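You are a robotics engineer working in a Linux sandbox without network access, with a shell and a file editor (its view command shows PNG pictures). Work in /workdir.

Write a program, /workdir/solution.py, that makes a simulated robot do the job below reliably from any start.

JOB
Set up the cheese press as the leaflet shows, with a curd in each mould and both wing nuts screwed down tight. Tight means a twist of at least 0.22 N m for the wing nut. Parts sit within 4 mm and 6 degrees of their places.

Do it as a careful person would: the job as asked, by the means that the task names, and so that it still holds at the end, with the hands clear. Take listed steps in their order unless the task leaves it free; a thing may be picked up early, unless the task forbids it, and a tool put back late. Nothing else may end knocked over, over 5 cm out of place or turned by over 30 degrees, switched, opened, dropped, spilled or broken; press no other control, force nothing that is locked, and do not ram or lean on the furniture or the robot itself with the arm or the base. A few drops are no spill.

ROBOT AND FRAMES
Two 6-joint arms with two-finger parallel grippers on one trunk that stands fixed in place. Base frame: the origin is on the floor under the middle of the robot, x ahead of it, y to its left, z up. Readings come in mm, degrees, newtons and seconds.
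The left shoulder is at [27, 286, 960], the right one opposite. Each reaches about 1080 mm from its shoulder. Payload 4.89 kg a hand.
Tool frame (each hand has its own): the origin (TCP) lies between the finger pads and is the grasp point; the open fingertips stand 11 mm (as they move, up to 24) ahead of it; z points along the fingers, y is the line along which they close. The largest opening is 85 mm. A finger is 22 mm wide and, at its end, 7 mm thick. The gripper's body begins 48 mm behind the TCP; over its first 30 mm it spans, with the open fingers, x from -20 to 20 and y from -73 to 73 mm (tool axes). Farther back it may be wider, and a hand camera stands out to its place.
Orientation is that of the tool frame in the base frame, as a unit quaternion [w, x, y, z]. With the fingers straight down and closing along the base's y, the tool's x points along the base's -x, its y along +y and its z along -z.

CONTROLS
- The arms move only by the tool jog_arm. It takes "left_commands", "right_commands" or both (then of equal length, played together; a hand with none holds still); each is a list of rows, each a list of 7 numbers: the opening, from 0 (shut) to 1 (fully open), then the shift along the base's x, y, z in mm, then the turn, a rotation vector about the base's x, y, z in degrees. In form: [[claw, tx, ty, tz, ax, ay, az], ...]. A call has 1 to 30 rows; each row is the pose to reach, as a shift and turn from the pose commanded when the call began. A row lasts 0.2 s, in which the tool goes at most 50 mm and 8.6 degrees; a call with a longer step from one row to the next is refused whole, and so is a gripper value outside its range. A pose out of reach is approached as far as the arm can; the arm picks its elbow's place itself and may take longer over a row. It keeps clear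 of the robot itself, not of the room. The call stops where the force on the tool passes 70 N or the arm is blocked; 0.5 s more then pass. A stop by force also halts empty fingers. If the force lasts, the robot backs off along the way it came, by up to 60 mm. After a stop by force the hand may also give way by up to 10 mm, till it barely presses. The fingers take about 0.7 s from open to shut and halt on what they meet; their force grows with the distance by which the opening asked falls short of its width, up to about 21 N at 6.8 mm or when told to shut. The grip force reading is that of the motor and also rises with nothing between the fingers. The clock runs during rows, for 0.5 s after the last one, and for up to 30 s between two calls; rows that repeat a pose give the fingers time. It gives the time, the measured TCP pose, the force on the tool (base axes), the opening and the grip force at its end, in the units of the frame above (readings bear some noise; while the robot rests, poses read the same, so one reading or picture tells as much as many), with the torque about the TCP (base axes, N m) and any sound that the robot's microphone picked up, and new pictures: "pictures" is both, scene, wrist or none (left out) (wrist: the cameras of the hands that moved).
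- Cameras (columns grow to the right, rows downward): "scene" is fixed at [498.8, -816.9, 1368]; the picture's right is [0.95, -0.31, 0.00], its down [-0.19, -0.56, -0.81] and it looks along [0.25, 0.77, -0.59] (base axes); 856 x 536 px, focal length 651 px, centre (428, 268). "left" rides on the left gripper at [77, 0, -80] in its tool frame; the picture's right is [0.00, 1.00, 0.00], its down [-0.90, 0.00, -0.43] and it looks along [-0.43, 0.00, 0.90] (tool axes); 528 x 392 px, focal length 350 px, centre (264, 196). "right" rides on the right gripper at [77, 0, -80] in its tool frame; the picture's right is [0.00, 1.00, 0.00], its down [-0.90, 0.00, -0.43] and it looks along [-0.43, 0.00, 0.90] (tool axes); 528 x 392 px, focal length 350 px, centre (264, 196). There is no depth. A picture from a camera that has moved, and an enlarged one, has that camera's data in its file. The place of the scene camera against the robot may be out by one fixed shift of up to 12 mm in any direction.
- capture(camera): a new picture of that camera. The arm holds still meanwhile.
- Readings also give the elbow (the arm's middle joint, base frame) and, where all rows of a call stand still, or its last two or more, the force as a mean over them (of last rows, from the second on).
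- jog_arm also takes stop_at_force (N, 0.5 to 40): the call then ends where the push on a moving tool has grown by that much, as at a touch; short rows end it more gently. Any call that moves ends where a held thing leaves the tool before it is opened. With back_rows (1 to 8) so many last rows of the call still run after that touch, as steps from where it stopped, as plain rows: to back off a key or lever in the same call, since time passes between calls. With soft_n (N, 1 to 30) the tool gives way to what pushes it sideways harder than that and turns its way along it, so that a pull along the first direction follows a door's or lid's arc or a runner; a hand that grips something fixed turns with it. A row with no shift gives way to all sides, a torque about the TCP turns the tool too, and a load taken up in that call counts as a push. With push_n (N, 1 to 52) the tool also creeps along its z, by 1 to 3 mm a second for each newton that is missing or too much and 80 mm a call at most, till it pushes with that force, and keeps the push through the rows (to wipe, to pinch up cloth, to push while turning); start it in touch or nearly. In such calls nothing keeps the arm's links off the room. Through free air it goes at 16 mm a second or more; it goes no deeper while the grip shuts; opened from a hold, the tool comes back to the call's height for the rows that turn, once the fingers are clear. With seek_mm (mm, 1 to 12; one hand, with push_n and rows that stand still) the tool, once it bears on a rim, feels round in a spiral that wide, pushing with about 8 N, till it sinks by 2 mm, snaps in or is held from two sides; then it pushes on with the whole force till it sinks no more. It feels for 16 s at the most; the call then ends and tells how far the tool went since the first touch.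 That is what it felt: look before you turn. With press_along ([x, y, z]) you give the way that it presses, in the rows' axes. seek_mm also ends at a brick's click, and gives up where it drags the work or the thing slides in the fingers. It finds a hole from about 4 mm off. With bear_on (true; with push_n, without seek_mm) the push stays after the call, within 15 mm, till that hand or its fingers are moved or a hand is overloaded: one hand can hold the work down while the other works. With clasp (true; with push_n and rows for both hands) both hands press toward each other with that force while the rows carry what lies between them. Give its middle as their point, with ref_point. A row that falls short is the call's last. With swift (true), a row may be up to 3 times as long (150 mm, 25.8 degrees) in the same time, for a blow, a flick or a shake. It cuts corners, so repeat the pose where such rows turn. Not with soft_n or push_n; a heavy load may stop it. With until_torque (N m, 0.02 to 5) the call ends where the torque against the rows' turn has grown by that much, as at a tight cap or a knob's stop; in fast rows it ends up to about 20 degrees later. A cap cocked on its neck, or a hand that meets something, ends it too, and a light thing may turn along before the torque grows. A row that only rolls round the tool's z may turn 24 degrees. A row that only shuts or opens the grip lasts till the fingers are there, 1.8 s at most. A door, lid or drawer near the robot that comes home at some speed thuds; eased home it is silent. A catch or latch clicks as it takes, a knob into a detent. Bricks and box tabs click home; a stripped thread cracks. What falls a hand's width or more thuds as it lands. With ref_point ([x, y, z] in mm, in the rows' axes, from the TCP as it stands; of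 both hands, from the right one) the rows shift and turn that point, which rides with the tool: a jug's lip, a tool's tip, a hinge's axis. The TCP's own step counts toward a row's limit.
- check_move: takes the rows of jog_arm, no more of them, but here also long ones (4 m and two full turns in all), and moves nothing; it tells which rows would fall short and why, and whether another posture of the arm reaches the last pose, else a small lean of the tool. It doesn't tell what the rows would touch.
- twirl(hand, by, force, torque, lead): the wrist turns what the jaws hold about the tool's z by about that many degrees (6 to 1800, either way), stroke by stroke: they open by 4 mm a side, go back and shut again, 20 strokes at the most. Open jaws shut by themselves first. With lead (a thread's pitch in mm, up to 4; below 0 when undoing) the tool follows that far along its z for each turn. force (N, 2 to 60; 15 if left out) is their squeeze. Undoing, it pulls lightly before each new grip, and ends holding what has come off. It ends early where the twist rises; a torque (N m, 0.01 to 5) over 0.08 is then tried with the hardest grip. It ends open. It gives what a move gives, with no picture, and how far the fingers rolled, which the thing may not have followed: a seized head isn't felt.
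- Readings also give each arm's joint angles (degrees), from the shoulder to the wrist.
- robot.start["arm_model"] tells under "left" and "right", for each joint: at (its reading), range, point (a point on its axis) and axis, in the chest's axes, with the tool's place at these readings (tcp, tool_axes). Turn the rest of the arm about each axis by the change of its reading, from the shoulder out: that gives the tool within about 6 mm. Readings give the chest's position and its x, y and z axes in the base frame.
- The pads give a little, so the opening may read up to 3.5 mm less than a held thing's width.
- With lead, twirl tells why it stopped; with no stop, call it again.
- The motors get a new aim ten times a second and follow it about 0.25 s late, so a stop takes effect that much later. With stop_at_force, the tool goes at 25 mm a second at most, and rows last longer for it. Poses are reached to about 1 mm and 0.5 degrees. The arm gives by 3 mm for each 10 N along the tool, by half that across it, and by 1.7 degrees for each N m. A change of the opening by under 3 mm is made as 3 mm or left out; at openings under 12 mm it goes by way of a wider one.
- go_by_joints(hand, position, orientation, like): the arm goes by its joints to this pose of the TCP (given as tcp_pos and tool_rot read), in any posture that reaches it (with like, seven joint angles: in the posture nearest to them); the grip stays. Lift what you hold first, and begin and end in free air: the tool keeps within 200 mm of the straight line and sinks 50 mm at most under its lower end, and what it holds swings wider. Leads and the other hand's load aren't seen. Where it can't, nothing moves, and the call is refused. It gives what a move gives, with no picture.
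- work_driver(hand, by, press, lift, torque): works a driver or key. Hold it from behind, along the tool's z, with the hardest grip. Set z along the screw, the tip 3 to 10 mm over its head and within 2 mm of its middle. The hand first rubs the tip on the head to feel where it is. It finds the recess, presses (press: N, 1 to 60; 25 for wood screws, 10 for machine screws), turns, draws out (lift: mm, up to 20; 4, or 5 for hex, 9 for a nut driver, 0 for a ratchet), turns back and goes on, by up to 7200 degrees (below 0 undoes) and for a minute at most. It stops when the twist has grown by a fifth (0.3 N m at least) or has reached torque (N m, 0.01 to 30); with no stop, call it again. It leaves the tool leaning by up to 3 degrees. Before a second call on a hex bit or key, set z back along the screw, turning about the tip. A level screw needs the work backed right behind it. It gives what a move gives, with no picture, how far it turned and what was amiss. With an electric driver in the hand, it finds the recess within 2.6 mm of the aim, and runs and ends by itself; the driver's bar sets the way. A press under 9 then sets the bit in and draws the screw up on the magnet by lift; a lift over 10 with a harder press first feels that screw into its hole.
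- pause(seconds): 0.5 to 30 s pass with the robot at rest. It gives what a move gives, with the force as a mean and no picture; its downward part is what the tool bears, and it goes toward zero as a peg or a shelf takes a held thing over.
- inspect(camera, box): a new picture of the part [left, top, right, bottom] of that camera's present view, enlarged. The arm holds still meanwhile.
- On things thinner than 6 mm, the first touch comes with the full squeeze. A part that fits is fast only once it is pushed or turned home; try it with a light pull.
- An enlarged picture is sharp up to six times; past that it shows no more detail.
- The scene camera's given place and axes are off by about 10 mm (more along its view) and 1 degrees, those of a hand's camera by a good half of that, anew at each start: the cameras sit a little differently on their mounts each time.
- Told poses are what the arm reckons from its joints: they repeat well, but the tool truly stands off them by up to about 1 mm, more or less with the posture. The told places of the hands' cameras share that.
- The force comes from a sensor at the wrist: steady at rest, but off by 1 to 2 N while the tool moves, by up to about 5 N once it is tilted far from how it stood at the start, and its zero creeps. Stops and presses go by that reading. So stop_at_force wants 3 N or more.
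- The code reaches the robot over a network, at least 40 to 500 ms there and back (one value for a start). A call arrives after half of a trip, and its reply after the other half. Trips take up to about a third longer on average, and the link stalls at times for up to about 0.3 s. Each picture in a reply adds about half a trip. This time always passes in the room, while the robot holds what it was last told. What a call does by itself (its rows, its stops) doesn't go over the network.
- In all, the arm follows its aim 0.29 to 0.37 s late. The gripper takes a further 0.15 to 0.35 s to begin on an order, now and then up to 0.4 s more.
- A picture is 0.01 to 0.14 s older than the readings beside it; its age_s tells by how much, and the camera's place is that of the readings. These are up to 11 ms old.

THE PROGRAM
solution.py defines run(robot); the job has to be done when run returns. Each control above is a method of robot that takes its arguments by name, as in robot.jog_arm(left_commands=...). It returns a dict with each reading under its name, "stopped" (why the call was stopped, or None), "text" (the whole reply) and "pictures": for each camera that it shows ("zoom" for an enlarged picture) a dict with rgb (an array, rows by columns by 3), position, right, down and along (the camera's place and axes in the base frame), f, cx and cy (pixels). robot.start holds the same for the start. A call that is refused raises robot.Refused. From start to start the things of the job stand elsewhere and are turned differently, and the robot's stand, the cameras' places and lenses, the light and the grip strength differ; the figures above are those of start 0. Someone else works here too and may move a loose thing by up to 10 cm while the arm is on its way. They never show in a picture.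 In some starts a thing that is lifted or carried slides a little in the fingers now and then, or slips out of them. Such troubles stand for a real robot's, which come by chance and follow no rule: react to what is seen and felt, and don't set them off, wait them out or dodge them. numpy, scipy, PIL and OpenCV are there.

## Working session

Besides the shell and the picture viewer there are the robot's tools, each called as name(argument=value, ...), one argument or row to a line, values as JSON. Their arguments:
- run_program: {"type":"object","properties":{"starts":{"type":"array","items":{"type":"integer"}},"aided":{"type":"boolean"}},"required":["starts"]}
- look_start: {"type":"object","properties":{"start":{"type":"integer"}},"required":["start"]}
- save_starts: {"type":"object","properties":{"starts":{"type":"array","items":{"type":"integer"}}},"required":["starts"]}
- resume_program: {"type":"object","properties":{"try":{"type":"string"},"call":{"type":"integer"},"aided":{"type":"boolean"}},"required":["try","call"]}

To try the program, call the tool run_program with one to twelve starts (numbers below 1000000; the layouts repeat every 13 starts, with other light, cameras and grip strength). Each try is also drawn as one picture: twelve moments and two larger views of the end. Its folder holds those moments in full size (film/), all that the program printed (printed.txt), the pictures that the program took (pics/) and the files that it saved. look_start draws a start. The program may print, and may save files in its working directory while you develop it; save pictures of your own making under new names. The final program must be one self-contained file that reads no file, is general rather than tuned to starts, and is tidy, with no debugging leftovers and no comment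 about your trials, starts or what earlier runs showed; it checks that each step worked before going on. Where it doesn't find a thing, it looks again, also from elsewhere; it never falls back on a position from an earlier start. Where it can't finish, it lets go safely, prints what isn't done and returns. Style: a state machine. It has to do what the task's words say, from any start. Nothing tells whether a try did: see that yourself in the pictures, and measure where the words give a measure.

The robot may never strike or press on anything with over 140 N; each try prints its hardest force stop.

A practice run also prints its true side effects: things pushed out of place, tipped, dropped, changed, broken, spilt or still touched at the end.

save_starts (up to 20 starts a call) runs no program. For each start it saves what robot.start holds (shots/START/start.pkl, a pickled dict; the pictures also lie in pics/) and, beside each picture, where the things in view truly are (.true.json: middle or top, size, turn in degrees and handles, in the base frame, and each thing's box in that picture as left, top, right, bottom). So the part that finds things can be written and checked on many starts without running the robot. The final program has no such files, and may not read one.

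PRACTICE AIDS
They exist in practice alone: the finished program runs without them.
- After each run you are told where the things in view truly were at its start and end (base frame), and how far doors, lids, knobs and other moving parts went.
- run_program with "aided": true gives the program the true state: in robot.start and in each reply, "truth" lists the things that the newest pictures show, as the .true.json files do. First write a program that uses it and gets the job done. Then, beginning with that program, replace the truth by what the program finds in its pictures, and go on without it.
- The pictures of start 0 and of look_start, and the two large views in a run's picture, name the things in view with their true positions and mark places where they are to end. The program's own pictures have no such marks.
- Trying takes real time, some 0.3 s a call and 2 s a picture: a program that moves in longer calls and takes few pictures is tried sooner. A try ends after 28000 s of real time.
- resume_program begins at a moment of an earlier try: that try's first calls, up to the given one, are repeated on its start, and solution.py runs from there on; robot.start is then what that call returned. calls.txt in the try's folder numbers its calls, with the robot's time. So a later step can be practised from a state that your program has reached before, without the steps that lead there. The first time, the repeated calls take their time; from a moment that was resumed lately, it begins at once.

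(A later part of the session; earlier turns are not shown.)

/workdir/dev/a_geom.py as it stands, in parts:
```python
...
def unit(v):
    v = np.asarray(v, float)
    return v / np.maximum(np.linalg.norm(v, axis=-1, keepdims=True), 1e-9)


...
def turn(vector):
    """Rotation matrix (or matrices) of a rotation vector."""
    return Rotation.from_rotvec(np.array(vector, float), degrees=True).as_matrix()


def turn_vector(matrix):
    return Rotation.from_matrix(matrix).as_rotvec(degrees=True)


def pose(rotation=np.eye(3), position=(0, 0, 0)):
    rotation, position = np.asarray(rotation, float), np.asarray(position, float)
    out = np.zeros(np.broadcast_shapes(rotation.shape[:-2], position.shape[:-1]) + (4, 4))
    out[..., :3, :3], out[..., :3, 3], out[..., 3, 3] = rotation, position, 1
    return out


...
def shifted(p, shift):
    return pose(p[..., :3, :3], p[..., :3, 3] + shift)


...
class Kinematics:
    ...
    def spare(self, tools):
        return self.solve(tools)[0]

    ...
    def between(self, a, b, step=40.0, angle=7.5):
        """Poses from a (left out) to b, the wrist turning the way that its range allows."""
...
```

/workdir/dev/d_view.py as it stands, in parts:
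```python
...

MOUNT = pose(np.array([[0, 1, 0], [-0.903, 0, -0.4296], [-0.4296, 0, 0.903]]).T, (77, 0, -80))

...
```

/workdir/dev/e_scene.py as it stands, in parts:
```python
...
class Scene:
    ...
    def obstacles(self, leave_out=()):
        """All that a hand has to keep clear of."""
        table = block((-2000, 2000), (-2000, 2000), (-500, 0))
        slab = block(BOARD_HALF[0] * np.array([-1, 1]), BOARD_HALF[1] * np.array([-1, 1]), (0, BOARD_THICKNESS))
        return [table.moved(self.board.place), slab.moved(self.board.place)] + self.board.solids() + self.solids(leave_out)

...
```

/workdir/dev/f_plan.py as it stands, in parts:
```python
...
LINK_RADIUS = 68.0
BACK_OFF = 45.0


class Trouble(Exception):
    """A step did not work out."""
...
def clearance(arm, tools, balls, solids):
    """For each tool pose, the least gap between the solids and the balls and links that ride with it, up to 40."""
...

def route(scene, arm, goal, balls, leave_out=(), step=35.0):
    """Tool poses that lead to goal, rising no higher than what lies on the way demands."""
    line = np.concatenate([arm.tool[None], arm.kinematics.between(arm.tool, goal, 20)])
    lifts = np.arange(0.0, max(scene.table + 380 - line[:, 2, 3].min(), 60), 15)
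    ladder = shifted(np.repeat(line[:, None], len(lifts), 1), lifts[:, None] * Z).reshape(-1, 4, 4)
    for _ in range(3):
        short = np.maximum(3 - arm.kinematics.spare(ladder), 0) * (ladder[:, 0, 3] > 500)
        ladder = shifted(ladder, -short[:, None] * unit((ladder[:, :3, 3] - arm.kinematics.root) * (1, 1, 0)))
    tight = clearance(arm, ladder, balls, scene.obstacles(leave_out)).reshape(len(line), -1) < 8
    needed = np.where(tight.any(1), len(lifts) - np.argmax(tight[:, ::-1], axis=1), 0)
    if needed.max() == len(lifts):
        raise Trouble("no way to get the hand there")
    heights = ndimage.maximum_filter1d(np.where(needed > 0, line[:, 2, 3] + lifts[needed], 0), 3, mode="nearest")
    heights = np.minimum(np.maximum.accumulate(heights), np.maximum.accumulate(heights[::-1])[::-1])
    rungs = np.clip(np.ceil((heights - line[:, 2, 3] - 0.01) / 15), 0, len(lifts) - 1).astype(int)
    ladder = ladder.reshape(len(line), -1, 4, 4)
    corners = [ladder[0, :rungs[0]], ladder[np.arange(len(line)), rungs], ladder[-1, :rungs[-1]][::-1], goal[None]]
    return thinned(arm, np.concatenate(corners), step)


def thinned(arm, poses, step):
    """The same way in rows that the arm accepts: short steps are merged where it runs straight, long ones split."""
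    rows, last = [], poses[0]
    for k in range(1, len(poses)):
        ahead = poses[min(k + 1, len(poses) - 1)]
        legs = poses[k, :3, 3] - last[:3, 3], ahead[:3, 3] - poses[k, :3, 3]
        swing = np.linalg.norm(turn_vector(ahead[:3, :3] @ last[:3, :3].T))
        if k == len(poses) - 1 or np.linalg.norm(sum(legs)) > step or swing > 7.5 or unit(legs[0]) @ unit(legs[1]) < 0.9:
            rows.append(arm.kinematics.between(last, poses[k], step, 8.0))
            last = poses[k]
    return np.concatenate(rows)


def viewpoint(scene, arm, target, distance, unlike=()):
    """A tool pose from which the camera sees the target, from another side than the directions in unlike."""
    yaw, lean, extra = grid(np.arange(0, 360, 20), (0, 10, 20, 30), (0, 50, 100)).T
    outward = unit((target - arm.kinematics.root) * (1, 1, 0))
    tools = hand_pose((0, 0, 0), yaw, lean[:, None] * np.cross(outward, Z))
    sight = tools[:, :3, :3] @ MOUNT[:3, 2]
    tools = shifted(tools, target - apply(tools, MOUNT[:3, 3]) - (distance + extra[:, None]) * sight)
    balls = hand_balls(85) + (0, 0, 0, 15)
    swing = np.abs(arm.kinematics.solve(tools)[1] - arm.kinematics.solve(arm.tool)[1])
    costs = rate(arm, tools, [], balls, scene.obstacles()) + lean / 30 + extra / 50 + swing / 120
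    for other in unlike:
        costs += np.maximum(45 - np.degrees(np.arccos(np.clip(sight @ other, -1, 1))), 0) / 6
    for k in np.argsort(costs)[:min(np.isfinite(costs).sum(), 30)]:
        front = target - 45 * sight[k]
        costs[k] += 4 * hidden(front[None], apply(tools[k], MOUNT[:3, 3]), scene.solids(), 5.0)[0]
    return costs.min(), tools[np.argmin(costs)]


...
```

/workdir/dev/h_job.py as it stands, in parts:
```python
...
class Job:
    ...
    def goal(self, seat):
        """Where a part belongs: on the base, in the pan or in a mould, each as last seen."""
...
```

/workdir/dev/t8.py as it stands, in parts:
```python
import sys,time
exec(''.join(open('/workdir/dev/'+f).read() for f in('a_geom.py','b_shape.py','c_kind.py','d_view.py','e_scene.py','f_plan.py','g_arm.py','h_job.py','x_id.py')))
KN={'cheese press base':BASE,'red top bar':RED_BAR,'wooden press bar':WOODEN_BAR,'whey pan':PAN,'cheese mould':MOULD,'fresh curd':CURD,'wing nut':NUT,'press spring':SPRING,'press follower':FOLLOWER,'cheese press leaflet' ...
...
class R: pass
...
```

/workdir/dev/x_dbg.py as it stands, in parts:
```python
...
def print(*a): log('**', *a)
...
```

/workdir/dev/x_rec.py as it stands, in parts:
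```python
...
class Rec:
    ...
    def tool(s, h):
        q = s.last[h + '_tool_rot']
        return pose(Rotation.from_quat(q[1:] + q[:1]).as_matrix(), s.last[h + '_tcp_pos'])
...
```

View /tmp/m.png

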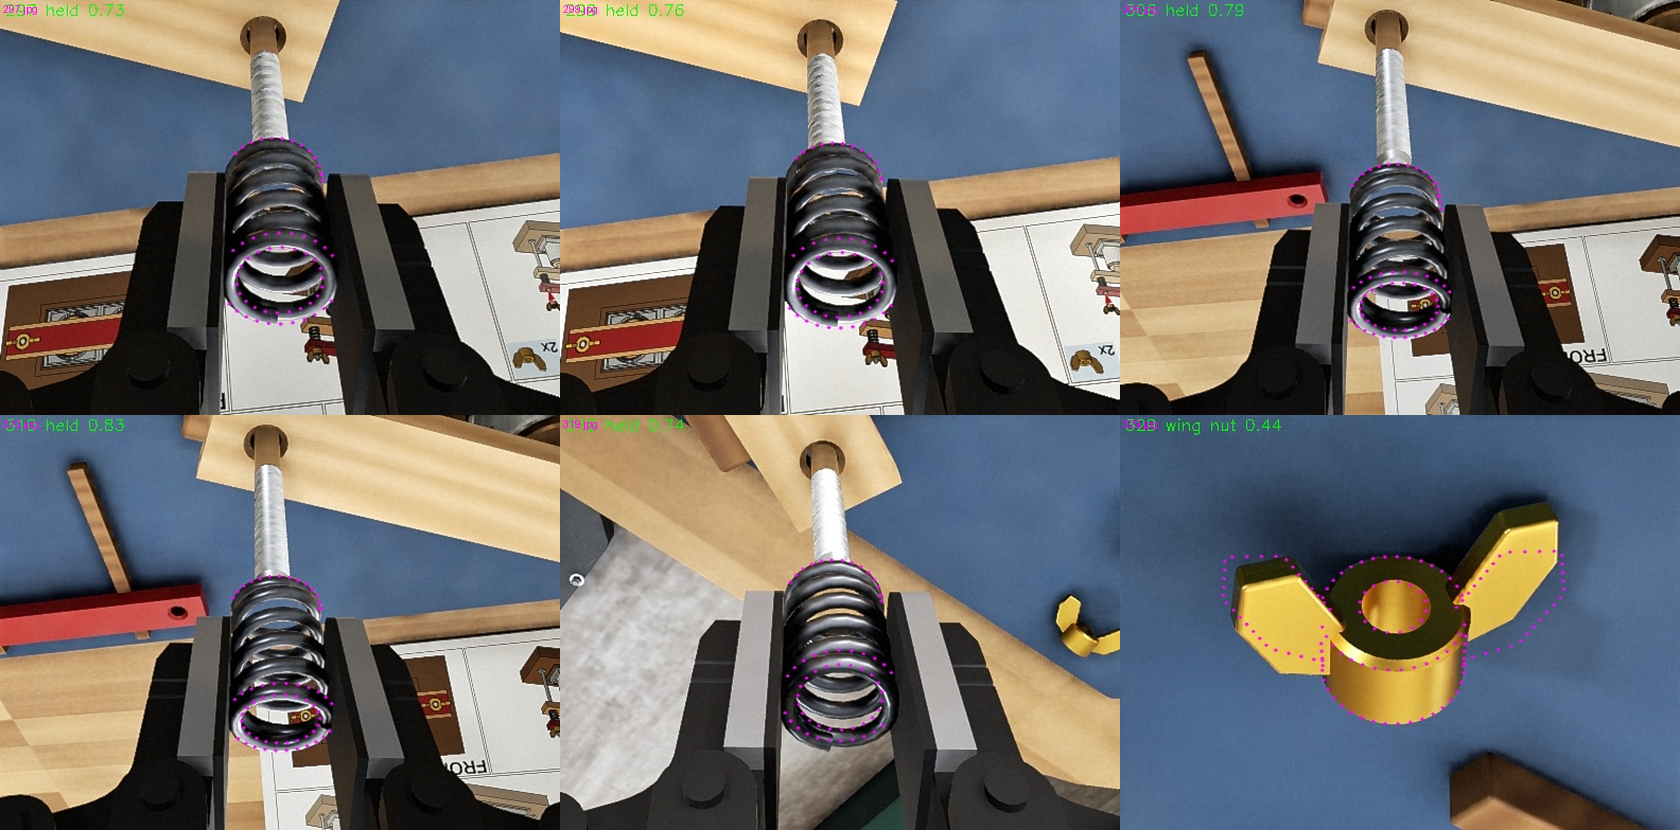

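```bash
cd /workdir/dev; python - <<'E'
import re
def sub(f,a,b,n=1):
    s=open(f).read(); assert s.count(a)>=1,(f,a); open(f,'w').write(s.replace(a,b) if n==0 else s.replace(a,b,n))
sub('d_view.py',"MOUNT = pose(np.array([[0, 1, 0], [-0.903, 0, -0.4296], [-0.4296, 0, 0.903]]).T, (77, 0, -80))","MOUNT = pose(turn(-25.44 * Y) @ turn(90 * Z), (77, 0, -80))")
# route
s=open('f_plan.py').read()
a=s.index('def route('); b=s.index('def viewpoint(')
s=s[:a]+'''def route(scene, arm, goal, balls, leave_out=(), step=35.0):
    """Tool poses that lead to goal: up, across no higher than what lies on the way demands, and down."""
    line = np.concatenate([arm.tool[None], arm.kinematics.between(arm.tool, goal, 15)])
    lifts = np.arange(0.0, max(scene.table + 400 - line[:, 2, 3].min(), 60), 15)
    ladder = shifted(np.repeat(line[:, None], len(lifts), 1), lifts[:, None] * Z).reshape(-1, 4, 4)
    for _ in range(3):
        short = np.maximum(3 - arm.kinematics.spare(ladder), 0) * (ladder[:, 0, 3] > 500)
        ladder = shifted(ladder, -short[:, None] * unit((ladder[:, :3, 3] - arm.kinematics.root) * (1, 1, 0)))
    gaps = clearance(arm, ladder, balls, scene.obstacles(leave_out)).reshape(len(line), -1)
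    ladder = ladder.reshape(len(line), -1, 4, 4)
    tight = gaps < np.minimum(ROUTE_MARGIN, gaps[:, -1:] - 0.1)
    if gaps[:, -1].min() < 8:
        raise Trouble("no way to get the hand there")
    needed = np.where(tight.any(1), len(lifts) - np.argmax(tight[:, ::-1], axis=1), 0)
    heights = ndimage.maximum_filter1d(np.where(needed > 0, line[:, 2, 3] + lifts[needed], 0), 5, mode="nearest")
    heights = np.minimum(np.maximum.accumulate(heights), np.maximum.accumulate(heights[::-1])[::-1])
    for k in np.r_[1:len(line), len(line) - 2:-1:-1]:
        heights[k] = max(heights[k], heights[max(k - 1, 0):k + 2].max() - 20)
    rungs = np.clip(np.ceil((heights - line[:, 2, 3] - 0.01) / 15), 0, len(lifts) - 1).astype(int)
    legs = [ladder[0, :rungs[0] + 1], ladder[np.arange(len(line)), rungs], np.concatenate([ladder[-1, rungs[-1]::-1], goal[None]])]
    rows = [thinned(arm, leg, step) for leg in legs if len(leg) > 1]
    return np.concatenate([np.concatenate([leg, leg[-1:]]) for leg in rows])[:-1]


def thinned(arm, poses, step):
    """The same way in rows that the arm accepts: short steps are merged where it runs straight, long ones split."""
    rows, last = [], poses[0]
    for k in range(1, len(poses)):
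        ahead = poses[min(k + 1, len(poses) - 1)]
        legs = poses[k, :3, 3] - last[:3, 3], ahead[:3, 3] - poses[k, :3, 3]
        swing = np.linalg.norm(turn_vector(ahead[:3, :3] @ last[:3, :3].T))
        bends = np.linalg.norm(legs[0]) + np.linalg.norm(legs[1]) > np.linalg.norm(sum(legs)) + 2
        if k == len(poses) - 1 or np.linalg.norm(sum(legs)) > step or swing > 7.5 or bends:
            rows.append(arm.kinematics.between(last, poses[k], step, 8.0))
            last = poses[k]
    return np.concatenate(rows)


'''+s[b:]
s=s.replace("BACK_OFF = 45.0\n","BACK_OFF = 45.0\nROUTE_MARGIN = 20.0\n")
open('f_plan.py','w').write(s)
E
python - <<'E'
import numpy as np
from scipy.spatial.transform import Rotation as R
print((R.from_rotvec([0,-25.44,0],degrees=True).as_matrix()@R.from_rotvec([0,0,90],degrees=True).as_matrix()).T.round(4))
E
grep -n "inspect\|zoom" ../runs/010_start0/calls.txt | head -3; cat t8.py
```

```text
[[ 0.      1.      0.    ]
 [-0.903   0.     -0.4296]
 [-0.4296  0.      0.903 ]]
38:38 87.4 s inspect
40:40 90.6 s inspect
45:45 98.0 s inspect
import sys,time
exec(''.join(open('/workdir/dev/'+f).read() for f in('a_geom.py','b_shape.py','c_kind.py','d_view.py','e_scene.py','f_plan.py','g_arm.py','h_job.py','x_id.py')))
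KN={'cheese press base':BASE,'red top bar':RED_BAR,'wooden press bar':WOODEN_BAR,'whey pan':PAN,'cheese mould':MOULD,'fresh curd':CURD,'wing nut':NUT,'press spring':SPRING,'press follower':FOLLOWER,'cheese press leaflet':LEAFLET}
L=pickle.load(open('layouts.pkl','rb'))
class R: pass
def scene_of(s):
    d=load(('005' if 1<=s<=4 else '006')+'_start%d'%s)
    t=[t for t in d['truth'] if 'board' in t['name']][0]; sc=Scene(flat_pose(*t['centre'][:2],730,t['yaw']))
    for t in L[s]+[t for t in d['truth'] if 'leaflet' in t['name']][:1]:
        if t['name'] not in KN: continue
        k=KN[t['name']]
        if k is LEAFLET and sc.all(k): continue
        Rm=turn(t['yaw']*Z)
        if t['tilt']>60: Rm=Rm@turn(90*X)
        elif t['tilt']>3:
            q=apply(inverse(sc.board.place),t['centre'])[:2]; i=np.argmax(np.abs(q)-BOARD_HALF); Rm=turn(t['tilt']*np.cross(Z,np.sign(q[i])*sc.board.place[:3,i]))@Rm
        th=Thing(k,pose(Rm,t['centre']-Rm@k.middle)); sc.set_top_outward(th); sc.things.append(th)
    return sc
for s in map(int,sys.argv[1:]):
    r=R(); r.start=pickle.load(open(f'../shots/{s}/start.pkl','rb')); j=Job(r); j.scene=scene_of(s); j.lost=[]; out=[]; t0=time.time()
    for it in range(40):
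        st=j.choose()
        if st!=j.locate: break
        th=j.thing
        try: g=j.plan_grasp()
        except Trouble as e: out.append('!!'+str(e)+str(th.middle)); break
        arm=g.arm; arm.tool=shifted(g.tool,25*Z)
        c,tool=j.final_placing(g); fin=np.isfinite(c)
        if not fin: c,tool=best_setting_down(j.scene,g,th,j.spots([arm]))
        rt=route(j.scene,arm,shifted(tool,(j.seat.depth+8 if fin and j.seat else 20)*Z),np.vstack([hand_balls(g.width),th.kind.balls(g.held)]),[th],25)
        th.place=tool@g.held
        out.append('%s%s(%s %.0f>%.0f c%.0f/%.0f)'%(th.kind.name[:4],'' if fin else '~%.0f'%tilt(th.place),arm.side[0],lean_of(g.tool),lean_of(tool),g.cost,c)+(str(th.place[:2,3].round())+'%.0f'%heading(th.place[:3,0]) if th.kind is BASE else ''))
        j.scene.level(th,40 if not fin else 3)
        if fin and j.seat: j.seat.thing=th; th.place[2,3]=742+j.seat.z
    print(s,' '.join(out),'%.0fs'%(time.time()-t0))
```

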